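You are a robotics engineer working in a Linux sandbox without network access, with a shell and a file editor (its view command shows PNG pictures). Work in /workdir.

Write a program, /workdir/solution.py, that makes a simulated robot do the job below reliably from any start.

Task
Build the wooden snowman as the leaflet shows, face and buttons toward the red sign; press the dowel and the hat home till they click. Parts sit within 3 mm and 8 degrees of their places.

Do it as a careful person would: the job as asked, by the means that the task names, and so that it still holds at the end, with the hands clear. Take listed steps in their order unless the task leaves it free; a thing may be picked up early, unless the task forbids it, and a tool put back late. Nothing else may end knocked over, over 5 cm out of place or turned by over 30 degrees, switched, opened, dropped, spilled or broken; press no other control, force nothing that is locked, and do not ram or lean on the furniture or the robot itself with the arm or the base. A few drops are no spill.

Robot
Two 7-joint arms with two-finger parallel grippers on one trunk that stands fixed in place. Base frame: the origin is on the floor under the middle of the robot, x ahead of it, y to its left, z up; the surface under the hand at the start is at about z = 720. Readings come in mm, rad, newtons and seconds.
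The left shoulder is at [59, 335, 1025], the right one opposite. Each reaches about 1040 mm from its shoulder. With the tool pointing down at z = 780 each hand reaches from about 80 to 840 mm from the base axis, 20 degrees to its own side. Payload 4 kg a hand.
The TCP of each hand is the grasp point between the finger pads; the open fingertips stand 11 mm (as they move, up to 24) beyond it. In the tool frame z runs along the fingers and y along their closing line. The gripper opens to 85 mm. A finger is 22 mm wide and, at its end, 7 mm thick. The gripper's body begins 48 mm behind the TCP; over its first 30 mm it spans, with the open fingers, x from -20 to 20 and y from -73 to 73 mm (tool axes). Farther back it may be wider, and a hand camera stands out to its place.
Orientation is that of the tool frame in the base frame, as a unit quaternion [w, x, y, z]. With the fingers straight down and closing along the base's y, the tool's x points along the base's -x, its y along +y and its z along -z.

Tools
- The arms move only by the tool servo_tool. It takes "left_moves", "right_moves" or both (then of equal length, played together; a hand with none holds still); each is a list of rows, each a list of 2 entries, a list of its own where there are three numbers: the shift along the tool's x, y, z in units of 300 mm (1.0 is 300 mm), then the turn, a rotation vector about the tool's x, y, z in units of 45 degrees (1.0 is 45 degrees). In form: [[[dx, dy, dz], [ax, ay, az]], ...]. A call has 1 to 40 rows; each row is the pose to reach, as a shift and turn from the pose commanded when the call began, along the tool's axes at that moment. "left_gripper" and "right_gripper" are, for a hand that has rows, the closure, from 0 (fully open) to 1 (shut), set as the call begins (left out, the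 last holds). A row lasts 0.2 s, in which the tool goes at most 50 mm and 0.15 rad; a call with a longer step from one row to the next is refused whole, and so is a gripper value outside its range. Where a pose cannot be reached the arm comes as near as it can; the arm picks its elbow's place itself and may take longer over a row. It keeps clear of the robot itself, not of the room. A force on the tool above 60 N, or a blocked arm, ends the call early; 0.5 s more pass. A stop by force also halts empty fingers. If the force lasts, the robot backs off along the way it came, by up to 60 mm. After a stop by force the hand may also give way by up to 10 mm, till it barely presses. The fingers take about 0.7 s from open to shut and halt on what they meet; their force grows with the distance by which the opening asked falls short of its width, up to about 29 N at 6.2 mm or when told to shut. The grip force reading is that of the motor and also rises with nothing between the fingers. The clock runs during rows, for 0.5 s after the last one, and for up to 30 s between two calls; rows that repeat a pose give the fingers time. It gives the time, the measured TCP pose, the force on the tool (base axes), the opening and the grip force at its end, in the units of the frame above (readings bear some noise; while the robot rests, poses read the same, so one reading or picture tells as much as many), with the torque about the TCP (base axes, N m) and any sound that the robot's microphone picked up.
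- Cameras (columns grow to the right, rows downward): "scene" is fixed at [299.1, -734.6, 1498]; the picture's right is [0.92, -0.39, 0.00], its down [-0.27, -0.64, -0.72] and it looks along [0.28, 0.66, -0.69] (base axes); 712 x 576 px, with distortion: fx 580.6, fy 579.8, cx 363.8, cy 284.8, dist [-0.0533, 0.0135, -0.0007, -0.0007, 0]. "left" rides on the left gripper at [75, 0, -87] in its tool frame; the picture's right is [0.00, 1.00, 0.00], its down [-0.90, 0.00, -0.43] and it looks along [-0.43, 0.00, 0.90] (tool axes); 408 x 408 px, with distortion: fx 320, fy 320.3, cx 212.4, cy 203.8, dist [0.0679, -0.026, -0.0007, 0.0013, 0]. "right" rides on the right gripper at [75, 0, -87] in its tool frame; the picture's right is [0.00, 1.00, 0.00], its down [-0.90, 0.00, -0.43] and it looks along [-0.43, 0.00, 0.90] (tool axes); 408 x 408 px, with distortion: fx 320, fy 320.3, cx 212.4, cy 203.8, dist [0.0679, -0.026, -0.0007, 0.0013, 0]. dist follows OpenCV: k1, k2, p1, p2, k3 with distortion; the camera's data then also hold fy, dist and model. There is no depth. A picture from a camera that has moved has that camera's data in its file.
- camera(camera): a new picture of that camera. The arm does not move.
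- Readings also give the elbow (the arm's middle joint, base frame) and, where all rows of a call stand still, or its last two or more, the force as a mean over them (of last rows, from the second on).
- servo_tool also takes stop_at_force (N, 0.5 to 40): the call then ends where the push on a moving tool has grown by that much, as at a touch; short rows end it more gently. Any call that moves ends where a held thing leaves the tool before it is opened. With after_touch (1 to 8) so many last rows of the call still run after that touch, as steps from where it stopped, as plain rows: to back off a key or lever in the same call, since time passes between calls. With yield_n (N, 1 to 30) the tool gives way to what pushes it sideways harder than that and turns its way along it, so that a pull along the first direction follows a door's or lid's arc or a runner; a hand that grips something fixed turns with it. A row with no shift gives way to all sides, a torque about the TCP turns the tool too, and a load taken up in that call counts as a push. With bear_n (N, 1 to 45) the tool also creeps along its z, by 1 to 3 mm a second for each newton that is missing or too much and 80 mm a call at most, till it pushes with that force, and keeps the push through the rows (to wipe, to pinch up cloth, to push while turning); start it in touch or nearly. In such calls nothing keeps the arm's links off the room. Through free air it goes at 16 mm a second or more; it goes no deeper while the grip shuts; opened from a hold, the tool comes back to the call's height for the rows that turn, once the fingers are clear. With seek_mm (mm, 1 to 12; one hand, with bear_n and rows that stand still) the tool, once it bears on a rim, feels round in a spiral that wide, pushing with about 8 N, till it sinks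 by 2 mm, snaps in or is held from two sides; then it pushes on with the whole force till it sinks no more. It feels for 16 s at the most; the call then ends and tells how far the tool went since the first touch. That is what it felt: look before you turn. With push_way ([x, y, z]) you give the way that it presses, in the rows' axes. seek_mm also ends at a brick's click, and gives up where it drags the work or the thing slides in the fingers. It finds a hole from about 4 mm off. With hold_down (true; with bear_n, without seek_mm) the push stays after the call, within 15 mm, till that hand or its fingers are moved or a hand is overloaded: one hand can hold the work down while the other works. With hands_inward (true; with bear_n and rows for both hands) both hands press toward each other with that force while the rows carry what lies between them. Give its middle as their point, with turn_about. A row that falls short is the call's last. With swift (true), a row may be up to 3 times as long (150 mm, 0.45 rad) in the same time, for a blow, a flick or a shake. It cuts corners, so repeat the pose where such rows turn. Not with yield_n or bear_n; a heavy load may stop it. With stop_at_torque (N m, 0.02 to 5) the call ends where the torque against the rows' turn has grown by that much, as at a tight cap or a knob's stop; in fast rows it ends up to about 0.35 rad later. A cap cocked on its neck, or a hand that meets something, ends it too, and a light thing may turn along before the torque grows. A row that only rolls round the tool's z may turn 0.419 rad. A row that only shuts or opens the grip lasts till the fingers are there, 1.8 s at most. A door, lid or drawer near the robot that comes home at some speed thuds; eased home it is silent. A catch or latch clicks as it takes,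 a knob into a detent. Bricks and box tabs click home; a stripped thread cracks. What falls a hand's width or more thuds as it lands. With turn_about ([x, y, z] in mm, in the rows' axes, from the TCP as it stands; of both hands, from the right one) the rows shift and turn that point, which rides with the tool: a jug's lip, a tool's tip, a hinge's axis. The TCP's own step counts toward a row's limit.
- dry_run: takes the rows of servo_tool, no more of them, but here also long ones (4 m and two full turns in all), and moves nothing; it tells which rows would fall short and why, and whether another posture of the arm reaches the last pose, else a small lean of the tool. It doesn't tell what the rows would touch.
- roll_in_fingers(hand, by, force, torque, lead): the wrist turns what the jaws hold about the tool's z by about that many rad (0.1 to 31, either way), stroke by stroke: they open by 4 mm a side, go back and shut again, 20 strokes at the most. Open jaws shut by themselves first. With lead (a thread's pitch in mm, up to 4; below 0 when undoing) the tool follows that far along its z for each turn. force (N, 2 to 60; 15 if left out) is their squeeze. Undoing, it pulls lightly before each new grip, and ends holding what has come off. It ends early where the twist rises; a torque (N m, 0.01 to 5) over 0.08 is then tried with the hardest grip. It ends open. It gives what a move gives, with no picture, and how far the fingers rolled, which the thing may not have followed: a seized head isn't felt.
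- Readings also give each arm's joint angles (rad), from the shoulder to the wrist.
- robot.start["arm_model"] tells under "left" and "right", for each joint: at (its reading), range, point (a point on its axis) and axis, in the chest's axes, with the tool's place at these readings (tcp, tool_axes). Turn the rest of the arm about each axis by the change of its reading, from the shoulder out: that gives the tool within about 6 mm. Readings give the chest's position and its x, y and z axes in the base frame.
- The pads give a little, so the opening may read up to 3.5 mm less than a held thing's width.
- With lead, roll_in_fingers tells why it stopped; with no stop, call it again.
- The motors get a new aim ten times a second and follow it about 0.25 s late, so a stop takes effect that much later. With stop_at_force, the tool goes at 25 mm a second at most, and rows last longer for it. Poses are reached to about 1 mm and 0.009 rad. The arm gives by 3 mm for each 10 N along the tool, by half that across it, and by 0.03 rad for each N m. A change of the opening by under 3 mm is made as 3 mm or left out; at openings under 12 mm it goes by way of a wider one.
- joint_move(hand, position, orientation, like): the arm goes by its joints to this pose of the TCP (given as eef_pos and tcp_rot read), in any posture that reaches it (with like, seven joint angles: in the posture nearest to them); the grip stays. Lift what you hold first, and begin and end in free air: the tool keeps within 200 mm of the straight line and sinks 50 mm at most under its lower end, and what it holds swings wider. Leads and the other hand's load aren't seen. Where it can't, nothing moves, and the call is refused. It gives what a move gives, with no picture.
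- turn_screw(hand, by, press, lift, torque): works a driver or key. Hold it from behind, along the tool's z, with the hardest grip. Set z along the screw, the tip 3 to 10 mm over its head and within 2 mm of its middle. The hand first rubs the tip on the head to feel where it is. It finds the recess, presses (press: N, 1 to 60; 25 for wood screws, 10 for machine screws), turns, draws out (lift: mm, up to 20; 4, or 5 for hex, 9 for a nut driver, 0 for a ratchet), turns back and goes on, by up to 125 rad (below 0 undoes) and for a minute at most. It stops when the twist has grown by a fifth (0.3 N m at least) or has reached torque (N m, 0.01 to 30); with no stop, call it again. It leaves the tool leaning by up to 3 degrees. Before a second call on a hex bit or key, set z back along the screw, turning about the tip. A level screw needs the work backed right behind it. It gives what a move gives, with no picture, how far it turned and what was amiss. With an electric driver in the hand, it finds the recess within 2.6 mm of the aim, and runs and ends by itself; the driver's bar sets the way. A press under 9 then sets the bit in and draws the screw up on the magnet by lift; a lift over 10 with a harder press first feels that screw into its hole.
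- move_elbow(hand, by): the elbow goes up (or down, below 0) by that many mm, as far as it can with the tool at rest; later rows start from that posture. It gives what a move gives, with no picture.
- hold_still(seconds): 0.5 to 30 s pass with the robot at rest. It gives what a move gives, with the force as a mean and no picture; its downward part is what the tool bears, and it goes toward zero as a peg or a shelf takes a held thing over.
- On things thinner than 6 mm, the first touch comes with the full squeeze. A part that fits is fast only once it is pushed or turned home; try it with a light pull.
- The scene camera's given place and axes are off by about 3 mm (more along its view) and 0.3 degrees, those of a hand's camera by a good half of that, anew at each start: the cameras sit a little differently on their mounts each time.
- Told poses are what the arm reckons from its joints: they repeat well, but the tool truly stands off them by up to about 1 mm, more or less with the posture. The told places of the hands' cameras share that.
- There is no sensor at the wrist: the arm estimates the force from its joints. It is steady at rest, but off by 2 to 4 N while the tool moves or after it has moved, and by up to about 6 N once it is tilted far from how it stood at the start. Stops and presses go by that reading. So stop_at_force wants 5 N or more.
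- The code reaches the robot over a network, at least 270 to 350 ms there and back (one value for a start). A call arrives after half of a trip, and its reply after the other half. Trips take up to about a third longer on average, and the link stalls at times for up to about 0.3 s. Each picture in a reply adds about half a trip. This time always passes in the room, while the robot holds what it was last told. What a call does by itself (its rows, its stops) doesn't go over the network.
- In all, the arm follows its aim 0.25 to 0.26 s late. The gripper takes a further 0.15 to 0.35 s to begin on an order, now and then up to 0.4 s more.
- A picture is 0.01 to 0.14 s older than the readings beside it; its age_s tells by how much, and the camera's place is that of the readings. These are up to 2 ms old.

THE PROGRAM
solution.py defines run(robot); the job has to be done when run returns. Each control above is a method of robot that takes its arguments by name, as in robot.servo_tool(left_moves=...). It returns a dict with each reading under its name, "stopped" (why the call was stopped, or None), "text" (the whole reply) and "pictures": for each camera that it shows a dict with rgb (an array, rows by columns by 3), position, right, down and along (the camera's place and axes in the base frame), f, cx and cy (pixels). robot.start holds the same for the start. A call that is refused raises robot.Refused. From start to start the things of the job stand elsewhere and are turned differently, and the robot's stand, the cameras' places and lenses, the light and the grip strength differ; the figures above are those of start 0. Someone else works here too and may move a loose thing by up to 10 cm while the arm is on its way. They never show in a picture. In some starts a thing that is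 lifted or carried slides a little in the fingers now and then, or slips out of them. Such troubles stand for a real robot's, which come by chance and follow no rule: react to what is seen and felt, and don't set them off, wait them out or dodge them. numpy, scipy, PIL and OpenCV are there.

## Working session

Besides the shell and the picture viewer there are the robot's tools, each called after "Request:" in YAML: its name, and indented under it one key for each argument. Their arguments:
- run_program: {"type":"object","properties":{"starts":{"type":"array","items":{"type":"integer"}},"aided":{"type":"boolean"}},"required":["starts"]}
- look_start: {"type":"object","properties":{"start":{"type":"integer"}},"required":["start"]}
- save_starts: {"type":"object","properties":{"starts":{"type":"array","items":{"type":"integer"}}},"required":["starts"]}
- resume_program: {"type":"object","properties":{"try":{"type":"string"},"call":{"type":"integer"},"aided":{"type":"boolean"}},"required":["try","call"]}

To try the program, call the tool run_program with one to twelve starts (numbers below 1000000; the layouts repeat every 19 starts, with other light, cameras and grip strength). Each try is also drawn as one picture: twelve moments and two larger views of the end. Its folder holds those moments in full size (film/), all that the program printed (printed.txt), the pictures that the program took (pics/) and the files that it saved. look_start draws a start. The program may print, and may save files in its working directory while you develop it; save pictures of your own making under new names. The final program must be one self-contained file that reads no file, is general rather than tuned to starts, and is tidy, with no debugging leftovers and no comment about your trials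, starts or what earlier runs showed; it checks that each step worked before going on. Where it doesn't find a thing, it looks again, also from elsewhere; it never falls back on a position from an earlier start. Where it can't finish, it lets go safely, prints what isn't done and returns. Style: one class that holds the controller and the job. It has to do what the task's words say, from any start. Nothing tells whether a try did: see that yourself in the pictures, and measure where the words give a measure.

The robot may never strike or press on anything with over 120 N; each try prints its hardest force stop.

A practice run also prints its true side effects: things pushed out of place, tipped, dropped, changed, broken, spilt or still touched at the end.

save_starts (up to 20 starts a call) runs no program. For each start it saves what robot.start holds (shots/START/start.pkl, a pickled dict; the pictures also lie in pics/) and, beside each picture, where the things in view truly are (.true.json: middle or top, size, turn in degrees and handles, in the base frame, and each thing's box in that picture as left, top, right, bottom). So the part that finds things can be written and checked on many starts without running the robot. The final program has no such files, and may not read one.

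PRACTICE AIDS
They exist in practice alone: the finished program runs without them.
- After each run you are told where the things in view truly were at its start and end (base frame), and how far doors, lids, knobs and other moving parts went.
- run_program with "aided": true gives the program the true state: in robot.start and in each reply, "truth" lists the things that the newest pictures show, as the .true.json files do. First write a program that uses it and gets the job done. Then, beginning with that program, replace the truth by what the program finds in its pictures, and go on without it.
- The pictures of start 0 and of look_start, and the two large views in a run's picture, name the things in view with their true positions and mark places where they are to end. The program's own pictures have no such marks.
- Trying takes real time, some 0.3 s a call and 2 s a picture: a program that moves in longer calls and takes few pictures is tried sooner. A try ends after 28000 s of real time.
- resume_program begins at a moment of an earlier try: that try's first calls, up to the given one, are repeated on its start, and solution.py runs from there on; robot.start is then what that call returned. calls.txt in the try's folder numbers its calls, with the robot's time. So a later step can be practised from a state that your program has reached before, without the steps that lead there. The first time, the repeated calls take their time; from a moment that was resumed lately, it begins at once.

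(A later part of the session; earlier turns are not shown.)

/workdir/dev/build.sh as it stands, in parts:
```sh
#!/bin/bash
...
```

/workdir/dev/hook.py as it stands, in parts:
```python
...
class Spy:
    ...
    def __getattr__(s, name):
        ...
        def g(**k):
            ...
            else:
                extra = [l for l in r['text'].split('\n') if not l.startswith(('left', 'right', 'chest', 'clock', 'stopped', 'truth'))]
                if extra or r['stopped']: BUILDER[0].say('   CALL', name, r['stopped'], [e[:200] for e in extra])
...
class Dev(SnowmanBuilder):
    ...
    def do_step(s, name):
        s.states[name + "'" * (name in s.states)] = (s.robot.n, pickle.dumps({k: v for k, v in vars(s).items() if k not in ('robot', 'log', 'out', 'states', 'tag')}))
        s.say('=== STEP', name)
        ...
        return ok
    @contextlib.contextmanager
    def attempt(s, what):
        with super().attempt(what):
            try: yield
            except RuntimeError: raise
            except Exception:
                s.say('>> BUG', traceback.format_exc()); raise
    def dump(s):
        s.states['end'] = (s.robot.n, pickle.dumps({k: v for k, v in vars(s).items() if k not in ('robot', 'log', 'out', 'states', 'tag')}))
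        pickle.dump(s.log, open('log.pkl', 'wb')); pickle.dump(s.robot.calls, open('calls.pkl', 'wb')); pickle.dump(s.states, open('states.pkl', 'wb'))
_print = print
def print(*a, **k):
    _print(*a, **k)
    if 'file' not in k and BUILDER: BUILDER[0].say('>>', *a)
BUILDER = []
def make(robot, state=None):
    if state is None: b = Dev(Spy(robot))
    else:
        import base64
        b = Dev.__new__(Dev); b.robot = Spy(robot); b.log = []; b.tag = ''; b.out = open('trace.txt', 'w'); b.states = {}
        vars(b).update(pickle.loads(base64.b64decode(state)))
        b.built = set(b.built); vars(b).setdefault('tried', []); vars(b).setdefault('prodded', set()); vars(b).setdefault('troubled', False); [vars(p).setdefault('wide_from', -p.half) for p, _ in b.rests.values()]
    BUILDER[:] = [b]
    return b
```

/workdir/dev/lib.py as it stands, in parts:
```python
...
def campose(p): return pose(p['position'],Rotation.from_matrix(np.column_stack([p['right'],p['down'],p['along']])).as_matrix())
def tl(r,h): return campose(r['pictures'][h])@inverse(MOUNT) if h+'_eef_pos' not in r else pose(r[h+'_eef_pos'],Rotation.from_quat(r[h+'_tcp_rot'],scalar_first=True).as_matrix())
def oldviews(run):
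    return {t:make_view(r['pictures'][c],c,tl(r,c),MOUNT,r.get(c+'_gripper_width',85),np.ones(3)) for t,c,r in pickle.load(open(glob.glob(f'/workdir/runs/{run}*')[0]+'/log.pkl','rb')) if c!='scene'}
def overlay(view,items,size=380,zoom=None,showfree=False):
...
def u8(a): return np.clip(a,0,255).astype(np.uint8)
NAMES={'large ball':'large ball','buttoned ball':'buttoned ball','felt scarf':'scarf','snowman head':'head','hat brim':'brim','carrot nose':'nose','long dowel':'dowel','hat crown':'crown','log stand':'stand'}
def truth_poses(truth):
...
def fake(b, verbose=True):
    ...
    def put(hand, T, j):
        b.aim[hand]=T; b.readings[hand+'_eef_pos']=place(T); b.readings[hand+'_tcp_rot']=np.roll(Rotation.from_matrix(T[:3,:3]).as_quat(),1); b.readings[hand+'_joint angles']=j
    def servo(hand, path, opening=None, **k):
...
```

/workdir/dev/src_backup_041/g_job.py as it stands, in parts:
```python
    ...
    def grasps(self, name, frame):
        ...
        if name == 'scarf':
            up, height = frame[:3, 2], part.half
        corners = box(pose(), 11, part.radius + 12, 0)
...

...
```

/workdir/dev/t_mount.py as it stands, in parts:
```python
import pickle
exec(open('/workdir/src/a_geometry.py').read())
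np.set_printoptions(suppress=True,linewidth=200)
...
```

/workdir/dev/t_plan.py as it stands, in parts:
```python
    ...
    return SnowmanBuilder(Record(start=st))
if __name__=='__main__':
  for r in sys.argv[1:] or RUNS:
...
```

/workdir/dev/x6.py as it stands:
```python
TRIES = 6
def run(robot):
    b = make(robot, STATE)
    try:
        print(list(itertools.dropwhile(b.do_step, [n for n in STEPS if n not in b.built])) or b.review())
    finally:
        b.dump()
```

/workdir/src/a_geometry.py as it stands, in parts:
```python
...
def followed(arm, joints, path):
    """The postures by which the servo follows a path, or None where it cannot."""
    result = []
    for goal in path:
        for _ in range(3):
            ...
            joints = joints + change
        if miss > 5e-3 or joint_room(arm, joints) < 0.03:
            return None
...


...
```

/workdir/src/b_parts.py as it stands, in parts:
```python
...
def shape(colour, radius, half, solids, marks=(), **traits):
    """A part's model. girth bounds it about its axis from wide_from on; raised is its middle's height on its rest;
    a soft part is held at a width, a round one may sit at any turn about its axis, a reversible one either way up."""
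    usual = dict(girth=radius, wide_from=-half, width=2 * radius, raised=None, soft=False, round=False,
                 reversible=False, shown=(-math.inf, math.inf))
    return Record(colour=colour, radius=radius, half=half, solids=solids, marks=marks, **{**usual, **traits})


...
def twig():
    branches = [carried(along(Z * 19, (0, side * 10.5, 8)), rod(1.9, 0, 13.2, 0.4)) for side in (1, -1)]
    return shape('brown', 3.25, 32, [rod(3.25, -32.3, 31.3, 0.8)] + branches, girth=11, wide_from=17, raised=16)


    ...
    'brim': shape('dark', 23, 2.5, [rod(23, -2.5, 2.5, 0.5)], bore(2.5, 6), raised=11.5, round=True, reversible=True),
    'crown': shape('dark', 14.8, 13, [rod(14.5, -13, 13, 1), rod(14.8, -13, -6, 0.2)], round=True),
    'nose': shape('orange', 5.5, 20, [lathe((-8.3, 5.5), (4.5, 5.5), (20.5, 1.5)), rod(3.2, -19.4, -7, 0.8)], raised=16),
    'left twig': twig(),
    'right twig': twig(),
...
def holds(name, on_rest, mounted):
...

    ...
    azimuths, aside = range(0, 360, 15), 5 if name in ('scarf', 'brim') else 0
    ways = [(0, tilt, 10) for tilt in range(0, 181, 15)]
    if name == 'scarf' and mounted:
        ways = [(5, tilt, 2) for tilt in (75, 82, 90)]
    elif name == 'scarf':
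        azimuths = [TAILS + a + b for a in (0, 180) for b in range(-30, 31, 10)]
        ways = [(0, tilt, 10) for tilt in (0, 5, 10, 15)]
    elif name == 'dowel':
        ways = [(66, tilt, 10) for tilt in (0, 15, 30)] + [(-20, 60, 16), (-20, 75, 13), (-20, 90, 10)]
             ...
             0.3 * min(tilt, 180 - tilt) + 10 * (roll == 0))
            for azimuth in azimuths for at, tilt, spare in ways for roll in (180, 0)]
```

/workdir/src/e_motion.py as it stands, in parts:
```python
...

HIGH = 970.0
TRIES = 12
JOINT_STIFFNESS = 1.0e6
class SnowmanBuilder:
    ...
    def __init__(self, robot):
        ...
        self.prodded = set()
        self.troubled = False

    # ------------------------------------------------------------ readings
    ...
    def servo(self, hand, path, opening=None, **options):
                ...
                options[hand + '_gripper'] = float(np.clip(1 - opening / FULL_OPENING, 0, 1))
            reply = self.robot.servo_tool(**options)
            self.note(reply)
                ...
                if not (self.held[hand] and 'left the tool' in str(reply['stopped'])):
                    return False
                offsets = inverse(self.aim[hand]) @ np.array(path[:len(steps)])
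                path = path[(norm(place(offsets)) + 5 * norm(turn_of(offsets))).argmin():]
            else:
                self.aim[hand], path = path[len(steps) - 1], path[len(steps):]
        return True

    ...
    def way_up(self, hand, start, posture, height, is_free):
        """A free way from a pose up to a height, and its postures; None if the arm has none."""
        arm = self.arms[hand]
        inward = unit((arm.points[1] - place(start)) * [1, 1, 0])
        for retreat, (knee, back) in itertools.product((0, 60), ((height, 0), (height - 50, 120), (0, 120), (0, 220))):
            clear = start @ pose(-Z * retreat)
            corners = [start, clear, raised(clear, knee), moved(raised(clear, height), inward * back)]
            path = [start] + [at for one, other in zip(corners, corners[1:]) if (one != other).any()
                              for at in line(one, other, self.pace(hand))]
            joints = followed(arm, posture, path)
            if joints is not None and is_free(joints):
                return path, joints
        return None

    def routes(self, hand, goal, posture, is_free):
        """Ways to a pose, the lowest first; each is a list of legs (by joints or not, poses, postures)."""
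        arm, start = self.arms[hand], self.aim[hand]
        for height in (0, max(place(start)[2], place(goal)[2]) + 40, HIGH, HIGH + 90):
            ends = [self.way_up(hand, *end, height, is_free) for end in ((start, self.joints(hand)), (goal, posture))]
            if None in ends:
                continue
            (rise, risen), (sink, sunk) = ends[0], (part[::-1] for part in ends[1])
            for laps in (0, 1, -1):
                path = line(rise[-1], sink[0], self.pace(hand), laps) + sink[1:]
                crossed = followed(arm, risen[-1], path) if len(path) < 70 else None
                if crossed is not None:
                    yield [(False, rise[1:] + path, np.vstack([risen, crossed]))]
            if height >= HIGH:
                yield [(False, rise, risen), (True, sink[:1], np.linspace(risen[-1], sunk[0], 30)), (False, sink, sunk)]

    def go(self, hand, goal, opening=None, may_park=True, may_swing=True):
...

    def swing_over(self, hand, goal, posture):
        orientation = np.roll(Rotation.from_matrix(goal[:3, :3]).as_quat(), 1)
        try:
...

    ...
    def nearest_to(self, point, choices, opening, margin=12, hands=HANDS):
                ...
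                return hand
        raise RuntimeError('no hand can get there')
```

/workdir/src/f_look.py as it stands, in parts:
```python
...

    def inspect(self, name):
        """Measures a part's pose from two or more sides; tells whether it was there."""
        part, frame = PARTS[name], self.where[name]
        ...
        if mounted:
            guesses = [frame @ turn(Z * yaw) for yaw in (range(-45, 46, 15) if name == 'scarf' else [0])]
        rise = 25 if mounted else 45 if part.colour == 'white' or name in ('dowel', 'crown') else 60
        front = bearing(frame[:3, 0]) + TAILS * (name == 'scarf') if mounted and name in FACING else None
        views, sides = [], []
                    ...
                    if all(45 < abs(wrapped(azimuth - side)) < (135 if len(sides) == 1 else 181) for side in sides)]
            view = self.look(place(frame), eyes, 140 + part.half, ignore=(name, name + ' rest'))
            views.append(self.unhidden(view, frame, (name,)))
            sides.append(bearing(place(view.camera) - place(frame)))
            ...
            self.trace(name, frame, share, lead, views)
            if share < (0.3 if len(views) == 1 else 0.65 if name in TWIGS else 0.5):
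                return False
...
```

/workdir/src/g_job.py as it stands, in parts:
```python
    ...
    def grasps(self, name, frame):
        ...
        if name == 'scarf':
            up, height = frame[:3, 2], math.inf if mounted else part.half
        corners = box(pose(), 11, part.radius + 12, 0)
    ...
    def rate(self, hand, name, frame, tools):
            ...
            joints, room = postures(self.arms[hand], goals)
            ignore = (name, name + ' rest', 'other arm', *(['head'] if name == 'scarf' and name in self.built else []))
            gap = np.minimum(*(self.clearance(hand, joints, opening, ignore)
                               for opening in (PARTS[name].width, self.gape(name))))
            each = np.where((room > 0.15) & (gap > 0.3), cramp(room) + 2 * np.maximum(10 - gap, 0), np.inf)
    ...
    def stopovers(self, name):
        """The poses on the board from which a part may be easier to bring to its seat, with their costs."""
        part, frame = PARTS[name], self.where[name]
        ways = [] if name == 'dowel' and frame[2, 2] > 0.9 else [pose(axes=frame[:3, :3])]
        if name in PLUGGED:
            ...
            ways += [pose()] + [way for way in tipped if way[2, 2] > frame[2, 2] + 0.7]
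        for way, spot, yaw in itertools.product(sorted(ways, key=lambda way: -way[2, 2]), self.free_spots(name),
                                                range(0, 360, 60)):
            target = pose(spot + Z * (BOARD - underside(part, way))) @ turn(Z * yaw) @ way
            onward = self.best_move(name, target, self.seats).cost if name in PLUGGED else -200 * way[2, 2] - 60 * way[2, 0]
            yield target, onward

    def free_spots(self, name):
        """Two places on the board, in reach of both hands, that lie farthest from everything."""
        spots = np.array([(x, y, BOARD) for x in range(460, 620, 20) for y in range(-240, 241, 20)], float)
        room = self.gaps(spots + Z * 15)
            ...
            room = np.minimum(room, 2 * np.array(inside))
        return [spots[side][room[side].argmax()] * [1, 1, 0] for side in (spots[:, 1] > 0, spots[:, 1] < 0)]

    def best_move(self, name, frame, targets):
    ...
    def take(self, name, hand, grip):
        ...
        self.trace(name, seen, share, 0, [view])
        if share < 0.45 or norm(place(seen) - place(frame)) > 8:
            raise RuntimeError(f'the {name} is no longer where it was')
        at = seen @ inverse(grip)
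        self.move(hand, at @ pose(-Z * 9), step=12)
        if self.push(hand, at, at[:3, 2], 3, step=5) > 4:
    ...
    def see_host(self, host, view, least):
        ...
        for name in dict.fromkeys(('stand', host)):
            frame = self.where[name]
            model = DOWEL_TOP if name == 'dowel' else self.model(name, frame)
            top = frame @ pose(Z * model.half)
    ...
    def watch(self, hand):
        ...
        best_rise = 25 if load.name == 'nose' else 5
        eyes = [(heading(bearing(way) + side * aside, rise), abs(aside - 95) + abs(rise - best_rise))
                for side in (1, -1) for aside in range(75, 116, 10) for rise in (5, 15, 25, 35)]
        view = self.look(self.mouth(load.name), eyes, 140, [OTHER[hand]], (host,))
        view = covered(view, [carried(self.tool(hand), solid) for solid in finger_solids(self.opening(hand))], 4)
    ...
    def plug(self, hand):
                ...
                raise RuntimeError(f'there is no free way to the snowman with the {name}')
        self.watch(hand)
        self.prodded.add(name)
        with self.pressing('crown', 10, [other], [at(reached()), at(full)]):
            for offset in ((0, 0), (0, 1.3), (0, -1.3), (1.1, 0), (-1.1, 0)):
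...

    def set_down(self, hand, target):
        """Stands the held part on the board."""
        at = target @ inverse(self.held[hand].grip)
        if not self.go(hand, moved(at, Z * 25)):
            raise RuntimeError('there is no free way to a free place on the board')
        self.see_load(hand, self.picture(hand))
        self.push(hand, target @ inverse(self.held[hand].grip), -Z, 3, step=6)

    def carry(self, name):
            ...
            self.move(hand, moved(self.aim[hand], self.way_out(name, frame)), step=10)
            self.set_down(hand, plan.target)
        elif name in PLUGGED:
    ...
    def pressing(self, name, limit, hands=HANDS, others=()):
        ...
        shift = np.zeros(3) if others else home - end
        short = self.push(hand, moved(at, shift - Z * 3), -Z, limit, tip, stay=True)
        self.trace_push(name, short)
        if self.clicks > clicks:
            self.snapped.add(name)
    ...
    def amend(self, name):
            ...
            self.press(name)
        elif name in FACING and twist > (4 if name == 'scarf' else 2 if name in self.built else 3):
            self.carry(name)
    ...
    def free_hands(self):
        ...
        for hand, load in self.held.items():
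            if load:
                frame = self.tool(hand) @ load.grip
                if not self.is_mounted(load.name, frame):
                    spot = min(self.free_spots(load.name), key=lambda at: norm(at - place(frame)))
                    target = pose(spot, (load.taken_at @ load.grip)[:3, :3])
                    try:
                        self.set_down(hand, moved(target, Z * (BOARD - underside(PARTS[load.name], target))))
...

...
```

```bash
cd /workdir && cat > /tmp/e1.py <<'EOF'
exec(open('/workdir/dev/rep.py').read())
rep('e_motion.py',
("for retreat, (knee, back) in itertools.product((0, 60), ((height, 0), (height - 50, 120), (0, 120), (0, 220))):",
 "shapes = (height, 0), (height - 50, 120), (0, 120), (0, 220)\n        for retreat, (knee, back) in itertools.product((0, 60, 140), shapes):"),
("for height in (0, max(place(start)[2], place(goal)[2]) + 40, HIGH, HIGH + 90):",
 "for height in (0, max(place(start)[2], place(goal)[2]) + 40, HIGH, SWING_HEIGHT):"),
("""            if height >= HIGH:
                yield [(False, rise, risen), (True, sink[:1], np.linspace(risen[-1], sunk[0], 30)), (False, sink, sunk)]
""","""            if height == SWING_HEIGHT:
                yield [(False, rise, risen), (True, sink[:1], sunk[:1]), (False, sink, sunk)]
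"""),
("HIGH = 970.0\n","HIGH, SWING_HEIGHT = 970.0, 1060.0\n"),
("""        arm = self.arms[hand]
        (easy,), (room,) = postures(arm, [goal])
        needed = min(13.5, self.clearance(hand, easy, opening, ('other arm',)),
                     self.clearance(hand, self.joints(hand), opening)) - 1.5

        def is_free(joints):
            return self.clearance(hand, np.vstack([joints, (joints[1:] + joints[:-1]) / 2]), opening).min() >= needed
        best = None
        for legs in self.routes(hand, goal, easy, is_free):
            joints = np.vstack([leg[2] for leg in legs])
            if not is_free(joints) or len(legs) > 1 and not may_swing:
                continue
            strain = max(0, abs(joints[-1] - easy)[:4].max() - 0.3) \\
                + 3 * max(0, min(room, 0.3) - joint_room(arm, joints[-1]))
            cost = len(joints) + 100 * strain + 15 * len(legs)
            if best is None or cost < best[0]:
                best = cost, legs
            if strain == 0 and len(joints) < 45:
                break
        if best is None:
            return may_park and self.park(OTHER[hand]) and self.go(hand, goal, opening, False, may_swing)
        for by_joints, path, joints in best[1]:
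""","""        self.relax(hand)
        arm = self.arms[hand]
        (easy,), (room,) = postures(arm, [goal])
        at_ends = min(self.clearance(hand, easy, opening, ('other arm',)),
                      self.clearance(hand, self.joints(hand), opening))
        needed = min(12, 0.7 * at_ends, at_ends - 1.5)

        def is_free(joints):
            return self.clearance(hand, np.vstack([joints, (joints[1:] + joints[:-1]) / 2]), opening).min() >= needed
        best = None
        for legs in self.routes(hand, goal, easy, is_free):
            if not all(is_free(leg[2]) for leg in legs) or len(legs) > 1 and not may_swing:
                continue
            joints = np.vstack([leg[2] for leg in legs])
            rooms = joint_room(arm, joints)
            strain = max(0, abs(joints[-1] - easy)[:4].max() - 0.3) + 3 * max(0, min(room, 0.3) - rooms[-1]) \\
                + 5 * max(0, min(rooms[0], room, 0.2) - 0.03 - rooms.min())
            cost = len(joints) + 100 * strain + 30 * len(legs)
            if best is None or cost < best[0]:
                best = cost, legs
            if strain == 0 and len(joints) < 45:
                break
        if best is None:
            return may_park and self.park(OTHER[hand]) and self.go(hand, goal, opening, False)
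        for by_joints, path, joints in best[1]:
"""),
("""    def swing_over(self, hand, goal, posture):
""","""    def relax(self, hand):
        \"\"\"Turns joints that stand at their limits away from them, where there is room for that.\"\"\"
        arm, joints = self.arms[hand], self.joints(hand)
        if joint_room(arm, joints) < 0.06:
            low, high = arm.limits[:, 0] + [0.25, 0.25, 0.25, 0.55, 0.25, 0.25, 0.25], arm.limits[:, 1] - 0.25
            way = np.linspace(joints, np.clip(joints, low, high), 8)
            gaps, frames = self.clearance(hand, way), forward(arm, way)[0]
            if gaps.min() > min(5, gaps[0] - 1):
                self.servo(hand, list(self.aim[hand] @ inverse(frames[0]) @ frames))

    def swing_over(self, hand, goal, posture):
        \"\"\"Moves an arm by its joints into another posture; tells whether it could.\"\"\"
"""),
("""        raise RuntimeError('no hand can get there')""","""        raise LookupError('no hand can get there')"""),
)
rep('a_geometry.py',
("""    result = []
    for goal in path:""","""    result, least = [], min(0.03, joint_room(arm, joints) - 0.01)
    for goal in path:"""),
("joint_room(arm, joints) < 0.03:","joint_room(arm, joints) < least:"))
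rep('b_parts.py',
("""a soft part is held at a width, a round one may sit at any turn about its axis, a reversible one either way up.\"\"\"
    usual = dict(girth=radius, wide_from=-half, width=2 * radius, raised=None, soft=False, round=False,
                 reversible=False, shown=(-math.inf, math.inf))""",
"""a soft part is held at a width, a round one may sit at any turn about its axis, a reversible one either way up.
    It counts as seen when the share `sure` of its outline fits.\"\"\"
    usual = dict(girth=radius, wide_from=-half, width=2 * radius, raised=None, soft=False, round=False,
                 reversible=False, shown=(-math.inf, math.inf), sure=0.5)"""),
("""    return shape('brown', 3.25, 32, [rod(3.25, -32.3, 31.3, 0.8)] + branches, girth=11, wide_from=17, raised=16)""",
"""    return shape('brown', 3.25, 32, [rod(3.25, -32.3, 31.3, 0.8)] + branches, girth=11, wide_from=17, raised=16,
                 sure=0.65)"""),
("rod(14.8, -13, -6, 0.2)], round=True),","rod(14.8, -13, -6, 0.2)], round=True, sure=0.62),"),
("""rod(3.2, -19.4, -7, 0.8)], raised=16),""","""rod(3.2, -19.4, -7, 0.8)],
                  raised=16, sure=0.7),"""),
("""    On the dowel the scarf is taken from the side, together with the head if that is on.\"\"\"""",
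"""    On the dowel the scarf may also be taken from the side, short of its middle, which keeps clear of the twigs.\"\"\""""),
("""    ways = [(0, tilt, 10) for tilt in range(0, 181, 15)]
    if name == 'scarf' and mounted:
        ways = [(5, tilt, 2) for tilt in (75, 82, 90)]
    elif name == 'scarf':
        azimuths = [TAILS + a + b for a in (0, 180) for b in range(-30, 31, 10)]
        ways = [(0, tilt, 10) for tilt in (0, 5, 10, 15)]
""","""    ways, sideways = [(0, tilt, 10) for tilt in range(0, 181, 15)], []
    if name == 'scarf':
        azimuths = [TAILS + a + b for a in (0, 180) for b in range(-30, 31, 10)]
        ways = [(0, tilt, 10) for tilt in (0, 5, 10, 15)]
        sideways = [(tool(Z * 8.5, TAILS + a, tilt, 180) @ pose(-Z * 5), 2, 30)
                    for a in range(-70, 71, 10) for tilt in (82, 90) if mounted]
"""),
("for azimuth in azimuths for at, tilt, spare in ways for roll in (180, 0)]","for azimuth in azimuths for at, tilt, spare in ways for roll in (180, 0)] + sideways"),
)
rep('f_look.py',
("""            guesses = [frame @ turn(Z * yaw) for yaw in (range(-45, 46, 15) if name == 'scarf' else [0])]
        rise = 25 if mounted else 45 if part.colour == 'white' or name in ('dowel', 'crown') else 60
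""","""            guesses = [frame @ turn(Z * yaw) for yaw in range(0, 360, 5 if name == 'scarf' else 360)]
        rise = 45 if part.colour == 'white' or name in ('dowel', 'crown') else 60
        if mounted:
            rise = 50 if name == 'scarf' else 25
"""),
("""            view = self.look(place(frame), eyes, 140 + part.half, ignore=(name, name + ' rest'))
""","""            view = self.look(place(frame), eyes, 140 + part.half, ignore=self.own(name))
"""),
("(0.3 if len(views) == 1 else 0.65 if name in TWIGS else 0.5)","(0.3 if len(views) == 1 else part.sure)"),
("""    def inspect(self, name):
""","""    def own(self, name):
        \"\"\"The things that are not in the way of working on a part.\"\"\"
        return (name, name + ' rest', *(['head'] if name == 'scarf' and name in self.built else []))

    def inspect(self, name):
"""),
)
rep('g_job.py',
("up, height = frame[:3, 2], math.inf if mounted else part.half","up, height = frame[:3, 2], part.half"),
("""            ignore = (name, name + ' rest', 'other arm', *(['head'] if name == 'scarf' and name in self.built else []))
            gap = np.minimum(*(self.clearance(hand, joints, opening, ignore)
""","""            gap = np.minimum(*(self.clearance(hand, joints, opening, (*self.own(name), 'other arm'))
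"""),
("""        if share < 0.45 or norm(place(seen) - place(frame)) > 8:
            raise RuntimeError(f'the {name} is no longer where it was')
        at = seen @ inverse(grip)
""","""        sight = unit(place(frame) - place(view.camera))
        across = np.cross(sight, np.cross(place(seen) - place(frame), sight))
        if share < 0.45 or norm(across) > 5:
            raise RuntimeError(f'the {name} is no longer where it was')
        seen = moved(frame, across * [0.5, 0.5, 0])
        at = seen @ inverse(grip)
"""),
("""        eyes = [(heading(bearing(way) + side * aside, rise), abs(aside - 95) + abs(rise - best_rise))
                for side in (1, -1) for aside in range(75, 116, 10) for rise in (5, 15, 25, 35)]
""","""        eyes = [(heading(bearing(way) + side * aside, rise), 1.5 * abs(aside - 95) + abs(rise - best_rise))
                for side in (1, -1) for aside in range(65, 126, 10) for rise in (5, 15, 25, 35, 45)]
"""),
("""        self.watch(hand)
        self.prodded.add(name)
""","""        with contextlib.suppress(LookupError):
            self.watch(hand)
        self.prodded.add(name)
"""),
("""    def set_down(self, hand, target):
        \"\"\"Stands the held part on the board.\"\"\"
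        at = target @ inverse(self.held[hand].grip)
        if not self.go(hand, moved(at, Z * 25)):
            raise RuntimeError('there is no free way to a free place on the board')
        self.see_load(hand, self.picture(hand))
        self.push(hand, target @ inverse(self.held[hand].grip), -Z, 3, step=6)
""","""    def set_down(self, hand, targets):
        \"\"\"Stands the held part on the board, at the handiest of some poses.\"\"\"
        load = self.held[hand]
        if not self.go_to_best(hand, [(moved(at @ inverse(load.grip), Z * 25), 0) for at in targets], margin=0):
            raise LookupError('there is no free way to a free place on the board')
        target = moved(self.aim[hand] @ load.grip, -Z * 25)
        self.see_load(hand, self.picture(hand))
        self.push(hand, target @ inverse(load.grip), -Z, 3, step=6)
"""),
("self.set_down(hand, plan.target)","self.set_down(hand, [plan.target])"),
("""            if load:
                frame = self.tool(hand) @ load.grip
                if not self.is_mounted(load.name, frame):
                    spot = min(self.free_spots(load.name), key=lambda at: norm(at - place(frame)))
                    target = pose(spot, (load.taken_at @ load.grip)[:3, :3])
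                    try:
                        self.set_down(hand, moved(target, Z * (BOARD - underside(PARTS[load.name], target))))
                    except RuntimeError:
                        drop = underside(PARTS[load.name], self.tool(hand) @ load.grip) - TABLE
                        self.push(hand, moved(self.aim[hand], -Z * drop), -Z, 3, step=6)
                self.let_go(hand)
""","""            if load and not self.is_mounted(load.name, self.tool(hand) @ load.grip):
                try:
                    self.set_down(hand, self.on_board(load.name, load.taken_at @ load.grip))
                except LookupError:
                    drop = underside(PARTS[load.name], self.tool(hand) @ load.grip) - TABLE
                    self.push(hand, moved(self.aim[hand], -Z * drop), -Z, 3, step=6)
            if load:
                self.let_go(hand)
"""),
("""        for way, spot, yaw in itertools.product(sorted(ways, key=lambda way: -way[2, 2]), self.free_spots(name),
                                                range(0, 360, 60)):
            target = pose(spot + Z * (BOARD - underside(part, way))) @ turn(Z * yaw) @ way
            onward = self.best_move(name, target, self.seats).cost if name in PLUGGED else -200 * way[2, 2] - 60 * way[2, 0]
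            yield target, onward

    def free_spots(self, name):
        \"\"\"Two places on the board, in reach of both hands, that lie farthest from everything.\"\"\"
""","""        for way in sorted(ways, key=lambda way: -way[2, 2]):
            for target in self.on_board(name, way):
                upright = 200 * way[2, 2] + 60 * way[2, 0]
                yield target, self.best_move(name, target, self.seats).cost if name in PLUGGED else -upright

    def on_board(self, name, attitude):
        \"\"\"Poses of a part, tilted like this, at the two places in reach of both hands that lie most freely.\"\"\"
"""),
("""        return [spots[side][room[side].argmax()] * [1, 1, 0] for side in (spots[:, 1] > 0, spots[:, 1] < 0)]
""","""        way = pose(axes=attitude[:3, :3])
        return [pose(spots[side][room[side].argmax()] - Z * underside(PARTS[name], way)) @ turn(Z * yaw) @ way
                for side in (spots[:, 1] > 0, spots[:, 1] < 0) for yaw in range(0, 360, 60)]
"""),
("        part, frame = PARTS[name], self.where[name]\n        ways = [] if name","        frame = self.where[name]\n        ways = [] if name"),
("twist > (4 if name == 'scarf' else 2 if name in self.built else 3)","twist > (5 if name == 'scarf' else 2.5 if name in self.built else 3)"),
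)
rep('/workdir/dev/hook.py',
("except RuntimeError: raise","except RuntimeError: raise\n            except LookupError as e:\n                if type(e) is not LookupError: s.say('>> BUG', traceback.format_exc())\n                else: s.say('   at', [f.name for f in traceback.extract_tb(e.__traceback__)][1:])\n                raise"),
("if not l.startswith(('left', 'right', 'chest', 'clock', 'stopped', 'truth'))]","if 'short' in l or not l.startswith(('left', 'right', 'chest', 'clock', 'stopped', 'truth'))]"),
)
EOF
python /tmp/e1.py && dev/build.sh dev/x2.py && cat > /tmp/t1.py <<'EOF'
exec(open('/workdir/dev/lib.py').read())
b=fake(at_call('42:25',605))
name='right twig'; hand='right'; ld=b.held[hand]
full=b.depth(name,b.seat(name))
at=lambda depth:b.seat(name)@pose((0,0,full-depth))@inverse(ld.grip)
print(b.joints('left'),b.joints('right'),place(b.tool('left')))
b.push=lambda *a,**k:0; b.slack=dict(b.aim)
with b.pressing('crown',10,['left'],[at(-12),at(full)]): print('ok')
EOF
python /tmp/t1.py
```

```text
1977 solution.py
[ 1.36  1.32  0.36  2.01 -1.13 -1.17 -0.45] [ 0.02  0.78 -0.32  1.62 -0.68  0.63  1.72] [538.2   8.3 793.9]
   servo left 2 0 [538.   8. 794.] clear 12.0
   servo left 10 0 [ 479.   10. 1060.] clear 12.0
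   swing left [ 590.   41. 1060.]
   servo left 5 0 [590.  41. 939.] clear 10.7
ok
   servo left 25 None [538.   8. 794.] FAIL
   servo left 5 None [590.  41. 964.] clear 14.7
```

```bash
cd /workdir && cat > /tmp/e2.py <<'EOF'
exec(open('/workdir/dev/rep.py').read())
s=open('/workdir/src/g_job.py').read()
i=s.index("    @contextlib.contextmanager\n    def attempt")
s=s[:i]+'''    @contextlib.contextmanager
    def attempt(self, what):
        """Reports whatever goes wrong inside instead of passing it on."""
        try:
            yield
        except Exception as trouble:
            print(f'{what}: {trouble}')

    def do_step(self, name):
        """Works on one step of the leaflet until its part is seen to be right; tells whether it is."""
        self.tried.clear()
        for again in range(TRIES):
            with self.attempt(name):
                self.free_hands()
                if again:
                    self.find_stand()
                self.locate(name)
                if not self.amend(name):
                    self.built.add(name)
                    return True
        return False

    def prepare(self):
        """Finds the things and gets to know the cameras; tells whether it could."""
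        for _ in range(4):
            with self.attempt('first look'):
                self.where.clear()
                self.survey(['stand'])
                for hand in HANDS:
                    if hand not in self.calibrated:
                        self.calibrate(hand)
                return True
        return False

    def review(self, names):
        """Looks built parts over and rights them, till a round needs no handling; tells which stay wrong."""
        for _ in range(3):
            handled, wrong = self.handled, []
            for name in names:
                self.built -= {name} & set(PLUGGED)
                if not self.do_step(name):
                    wrong.append(name)
            if self.handled == handled:
                break
        return wrong

    def follow_leaflet(self):
        """Takes the steps in their order, and tells which are not done."""
        for number, name in enumerate(STEPS):
            if name == 'nose':
                self.review(FACING)
            if not self.do_step(name):
                return STEPS[number:]
        return self.review((*FACING, 'crown', *PLUGGED))

    def build(self):
        undone = self.follow_leaflet() if self.prepare() else STEPS
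        with self.attempt('letting go'):
            self.free_hands()
        for hand in HANDS:
            with self.attempt(f'{hand} hand'):
                self.park(hand)
        print('Not done: ' + ', '.join(undone) if undone else 'The snowman is built.')
'''
open('/workdir/src/g_job.py','w').write(s)
rep('g_job.py',("""        else:
            return False
        return True

    def free_hands""","""        else:
            return False
        self.handled += 1
        return True

    def free_hands"""),
("""        short = self.push(hand, moved(at, shift - Z * 3), -Z, limit, tip, stay=True)
        self.trace_push(name, short)
""","""        self.push(hand, moved(at, shift - Z * 3), -Z, limit, tip, stay=True)
        self.trace_push(name, place(self.tool(hand))[2] - place(at)[2] + 3)
"""))
rep('e_motion.py',("        self.troubled = False\n","        self.handled = 0\n"))
rep('/workdir/dev/hook.py',("vars(b).setdefault('troubled', False)","vars(b).setdefault('handled', 0)"),
("""s.states[name + "'" * (name in s.states)] =""","""s.states[name + "'" * sum(k.rstrip("'") == name for k in s.states)] ="""))
open('/workdir/dev/x6.py','w').write('''TRIES = 6
def run(robot):
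    b = make(robot, STATE)
    try:
        print(list(itertools.dropwhile(b.do_step, [n for n in STEPS if n not in b.built])) or b.review((*FACING, 'crown', *PLUGGED)))
    finally:
        b.dump()
''')
EOF
python /tmp/e2.py && dev/build.sh dev/x2.py && cat dev/state.py; for r in 39 41 42; do ls -d runs/0$r* | sed 's/.*start//' | tr '\n' ' '; echo; done; ls runs/042_start22
```

```text
1983 solution.py
# state.py run step -> writes dev/_state.py, prints call number
exec(open('/workdir/dev/lib.py').read())
import base64
n,blob=pickle.load(open(rundir(sys.argv[1])+'/states.pkl','rb'))[sys.argv[2]]
open('/workdir/dev/_state.py','w').write(f"STATE = {base64.b64encode(blob)!r}\n"); print(rundir(sys.argv[1]),'call',n)
19 20 22 24 27 34 
21 23 25 26 28 29 30 31 32 33 35 36 
22 24 25 26 27 29 31 33 34 35 37 38 
calls.pkl
calls.txt
film
film.png
log.pkl
pics
printed.txt
solution.py
states.pkl
trace.txt
```

```bash
cd /workdir && cat > dev/sim.py <<'EOF'
# sim.py seeds layouts : kinematic run of the whole job with perfect sight
exec(open('/workdir/dev/lib.py').read())
import traceback, collections
SRC={}
for r in (39,41,42):
    for d in glob.glob(f'/workdir/runs/0{r}_*'): SRC[int(d.split('start')[1])%19]=d
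builder('42:26')
def quat(T): return np.roll(Rotation.from_matrix(T[:3,:3]).as_quat(),1)
class Fake:
    class Refused(Exception): pass
    def __init__(s,b,rng): s.b=b; s.rng=rng; s.rows=0; s.swings=0; s.shorts=0; s.low=(99,None); s.minroom=9
    def servo_tool(s,**k):
        b=s.b; out={'stopped':None,'text':''}
        for h in HANDS:
            if h+'_moves' not in k: continue
            arm=b.arms[h]; j=b.joints(h); base=b.tool(h); J=[]
            for sh,tu in k[h+'_moves']:
                goal=base@pose(np.array(sh)*300,turn(np.array(tu)*45)[:3,:3])
                j=j+s.rng.normal(0,0.004,7)
                for _ in range(6):
                    ch,miss=joint_step(arm,j,goal); j=np.clip(j+ch,arm.limits[:,0],arm.limits[:,1])
                    if miss<1e-4: break
                J.append(j); s.rows+=1
                if miss>1e-2:
                    out['text']='short'; s.shorts+=1; b.say('SHORT',h,j.round(2),stack()); goal=forward(arm,j)[0]; break
            s.minroom=min(s.minroom,joint_room(arm,np.array(J)).min())
            if h+'_gripper' in k: out[h+'_gripper_width']=max(FULL_OPENING*(1-k[h+'_gripper']),b.block[h])
            out.update({h+'_eef_pos':place(goal),h+'_tcp_rot':quat(goal),h+'_joint angles':j})
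            if 'go' in stack():
                c=b.clearance(h,np.array(J),out.get(h+'_gripper_width')).min()
                if c<s.low[0]: s.low=(round(c,1),stack())
        return out
    def joint_move(s,hand,position,orientation,like):
        s.swings+=1
        return {'stopped':None,'text':'',hand+'_eef_pos':np.array(position),hand+'_tcp_rot':np.array(orientation),hand+'_joint angles':np.array(like)}
def stack(): return [f.name for f in traceback.extract_stack() if f.name not in ('<module>','one','servo','servo_tool','stack','build','follow_leaflet','do_step','<genexpr>','move','amend')]
def recognised(part,guesses,*a):
    L=sys._getframe(1).f_locals
    return L['frame'],1.0
def fit(part,frame,*a,**k): return frame,1.0
def likeliest_turn(part,frame,*a): return frame,9
def covered(view,*a): return view
def banded(frame,views): return frame
class Sim(SnowmanBuilder):
    def say(s,*a): s.lines.append(' '.join(map(str,a)))
    def picture(s,hand): s.pics+=1; return Record(hand=hand,tool=s.tool(hand),camera=s.tool(hand)@MOUNT)
    def trace_push(s,*a): pass
    def trace_plan(s,name,p): s.plans.append(name[:4]); s.verbose and print('PLAN',name,p.hand,round(p.cost),place(p.target).round())
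    def stand_in(s,view): return s.where['stand']
    def see_load(s,hand,view): return 1.0
    def see_host(s,*a): return True
    def prepare(s): return True
    def watch(s,hand):
        try: 
            load=s.held[hand]; keep=load.grip,s.where[HOSTS[load.name]]
            super().watch(hand); load.grip,s.where[HOSTS[load.name]]=keep
        except LookupError: s.say('no watch',s.held[hand].name); raise
    def grip(s,name,hand,frame):
        s.block[hand]=PARTS[name].width-1; super().grip(name,hand,frame)
    def let_go(s,hand):
        s.block[hand]=0; name=s.held[hand].name; super().let_go(hand)
        if s.is_mounted(name,s.where[name]):
            off=inverse(s.seat(name))@s.where[name]
            s.where[name]=s.where[name]@pose(-Z*off[2,3]*np.sign(off[2,2]))
            if name in FACING and name not in s.built and s.rng.random()<s.twist: s.where[name]=s.where[name]@turn(Z*s.rng.uniform(-25,25))
            if name in PLUGGED and s.rng.random()<s.twist:
                a=s.rng.uniform(-12,12); c=place(s.where['stand'])
                for n in s.where:
                    if n in (('head','nose') if name=='nose' else ('buttoned ball','scarf','head','nose',*TWIGS)) and s.is_mounted(n,s.where[n]) or n==name: s.turned[n]=turned(s.where[n],Z*a,c)
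                s.where.update(s.turned); s.turned={}
    def pinch(s): super().pinch(); s.snapped.add('nose')
    def press_twigs(s): super().press_twigs(); s.snapped.update(TWIGS)
    def press(s,name): super().press(name); s.snapped.add(name)
    @contextlib.contextmanager
    def attempt(s,what):
        try: yield
        except Exception as e: s.say('>>',what,repr(e),[f.name for f in traceback.extract_tb(e.__traceback__)][2:])
    def review(s,names):
        r=super().review(names)
        if r: s.say('review wrong',r)
        return r
def one(layout,seed,verbose=False):
    global TRIES; TRIES=6
    b=builder(SRC[layout],'dowel'); b.__class__=Sim; TRIES=6
    rng=np.random.default_rng(seed*100+layout); b.rng=rng; b.robot=Fake(b,rng); b.lines=[]; b.pics=0; b.plans=[]; b.block=dict(left=0,right=0); b.handled=0; b.prodded=set(); b.turned={}; b.verbose=verbose
    b.twist=0.3*(seed>0)
    for h in HANDS:
        T=forward(b.arms[h],b.joints(h))[0]; b.readings[h+'_eef_pos']=place(T); b.readings[h+'_tcp_rot']=quat(T); b.aim[h]=T
    moves=[]
    for name in ['stand',*STEPS] if seed else []:
        if rng.random()<(0.3 if name not in RESTS else 0.15):
            for _ in range(50):
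                sh=heading(rng.uniform(0,360))*rng.uniform(20,100); T=moved(b.where[name],sh); p=PARTS[name]
                if name in RESTS:
                    model,ways=restings(name)[1]; w=ways[rng.integers(len(ways))]; T=pose((*place(T)[:2],w[2,3]),w[:3,:3]); T=righted(name,T)
                else: T=turned(T,Z*rng.uniform(-1,1)*(10 if name=='stand' else 180))
                B=balls_of(p,T)
                if (b.gaps(B[:,:3],(name,'sign'))-B[:,3]).min()>(40 if name=='stand' else 12) and cv2.pointPolygonTest(b.board,tuple(place(T)[:2]),True)>p.radius:
                    if name=='stand': b.set_stand(T)
                    else: b.where[name]=T
                    moves.append(name); break
    t=time.time(); stand=place(b.where['stand'])[:2].round()
    undone=b.follow_leaflet()
    for h in HANDS:
        if not b.park(h): b.say('not parked',h) if norm(place(b.aim[h])[:2]-stand)<250 else 0
    r=b.robot
    print(f'L{layout} seed {seed} stand {stand} {"UNDONE "+str(undone) if undone else "ok"} rows {r.rows} swings {r.swings} pics {b.pics} plans {len(b.plans)} room {r.minroom:.2f} low {r.low[0]} {time.time()-t:.0f}s moved {moves}',flush=True)
    for l,n in collections.Counter(b.lines).items(): print('     ',n,l[:230],flush=True)
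    return b
if __name__=='__main__':
    for seed in eval(sys.argv[1]):
        for layout in eval(sys.argv[2]): one(layout,seed,len(sys.argv)>3)
EOF
export OMP_NUM_THREADS=1 OPENBLAS_NUM_THREADS=1; timeout 500 python dev/sim.py "[0]" "[0]" v
```

```text
PLAN dowel right 5 [595. -66. 810.]
PLAN large ball left 25 [595. -66. 769.]
PLAN buttoned ball right 15 [595. -66. 811.]
PLAN scarf left 29 [595. -66. 834.]
PLAN head right 12 [595. -66. 854.]
PLAN brim right 14 [595. -66. 872.]
PLAN crown right 23 [595. -66. 888.]
PLAN nose right 69 [500.  80. 731.]
PLAN nose right 31 [568. -66. 854.]
PLAN left twig left 25 [595. -29. 828.]
PLAN right twig right 25 [ 595. -102.  828.]
L0 seed 0 stand [595. -66.] ok rows 2865 swings 12 pics 111 plans 11 room 0.05 low 6.4 55s moved []
```

```bash
cd /workdir && export OMP_NUM_THREADS=1 OPENBLAS_NUM_THREADS=1; mkdir -p simout; (nohup python dev/sim.py "[0,1]" "range(19)" > simout/a.txt 2>&1 &) ; python dev/state.py 42:25 end && dev/build.sh dev/_state.py dev/x6.py
```

```text
/workdir/runs/042_start25 call 890
1984 solution.py
```

Request:
resume_program:
  try: "042_start25"
  call: 890
  aided: true

```text
start 25: the program ran to its end; ended at 2344 s after 64 calls; force stops 0; side effects: none; picture: runs/043_start25/film.png
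truly, at the start (base frame, mm): large ball middle [702.0, 187.0, 749.0], turned -85.0 degrees; buttoned ball middle [448.0, -333.0, 745.0], turned -81.0 degrees; felt scarf middle [460.0, 438.0, 730.0], turned -95.0 degrees; snowman head middle [490.0, 221.0, 742.0], turned 102.0 degrees; hat brim middle [655.0, -185.0, 737.0], turned -90.0 degrees; carrot nose middle [535.0, 305.0, 742.0], turned 180.0 degrees; twig arm middle [515.0, 397.0, 742.0], turned 90.0 degrees; twig arm middle [525.0, -297.0, 742.0], turned -90.0 degrees; long dowel middle [665.0, -85.0, 804.0], turned 180.0 degrees; hat crown middle [618.0, -346.0, 739.0], turned -45.0 degrees; log stand middle [595.0, 35.0, 743.0], turned -90.0 degrees; snowman project board middle [575.0, 35.0, 738.0], turned -90.0 degrees
truly, at the end (base frame, mm): large ball middle [594.0, 33.0, 769.0], turned -85.0 degrees; buttoned ball middle [594.0, 32.0, 811.0], turned -86.0 degrees; felt scarf middle [596.0, 37.0, 834.0], turned -49.0 degrees; snowman head middle [593.0, 33.0, 854.0], turned -86.0 degrees; hat brim middle [594.0, 33.0, 872.0], turned -90.0 degrees; carrot nose middle [566.0, 31.0, 854.0], turned -177.0 degrees; twig arm middle [591.0, 69.0, 828.0], turned 94.0 degrees; twig arm middle [596.0, -5.0, 827.0], turned -86.0 degrees; hat crown middle [594.0, 32.0, 888.0], turned -161.0 degrees; log stand middle [593.0, 33.0, 743.0], turned -86.0 degrees; snowman project board middle [575.0, 35.0, 738.0], turned -90.0 degrees; snowman leaflet middle [852.0, 57.0, 853.0], turned -90.0 degrees
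scarf: no hand can get at the scarf
scarf: no hand can get at the scarf
scarf: no hand can get at the scarf
scarf: no hand can get at the scarf
scarf: no hand can get at the scarf
scarf: no hand can get at the scarf
['scarf']
```

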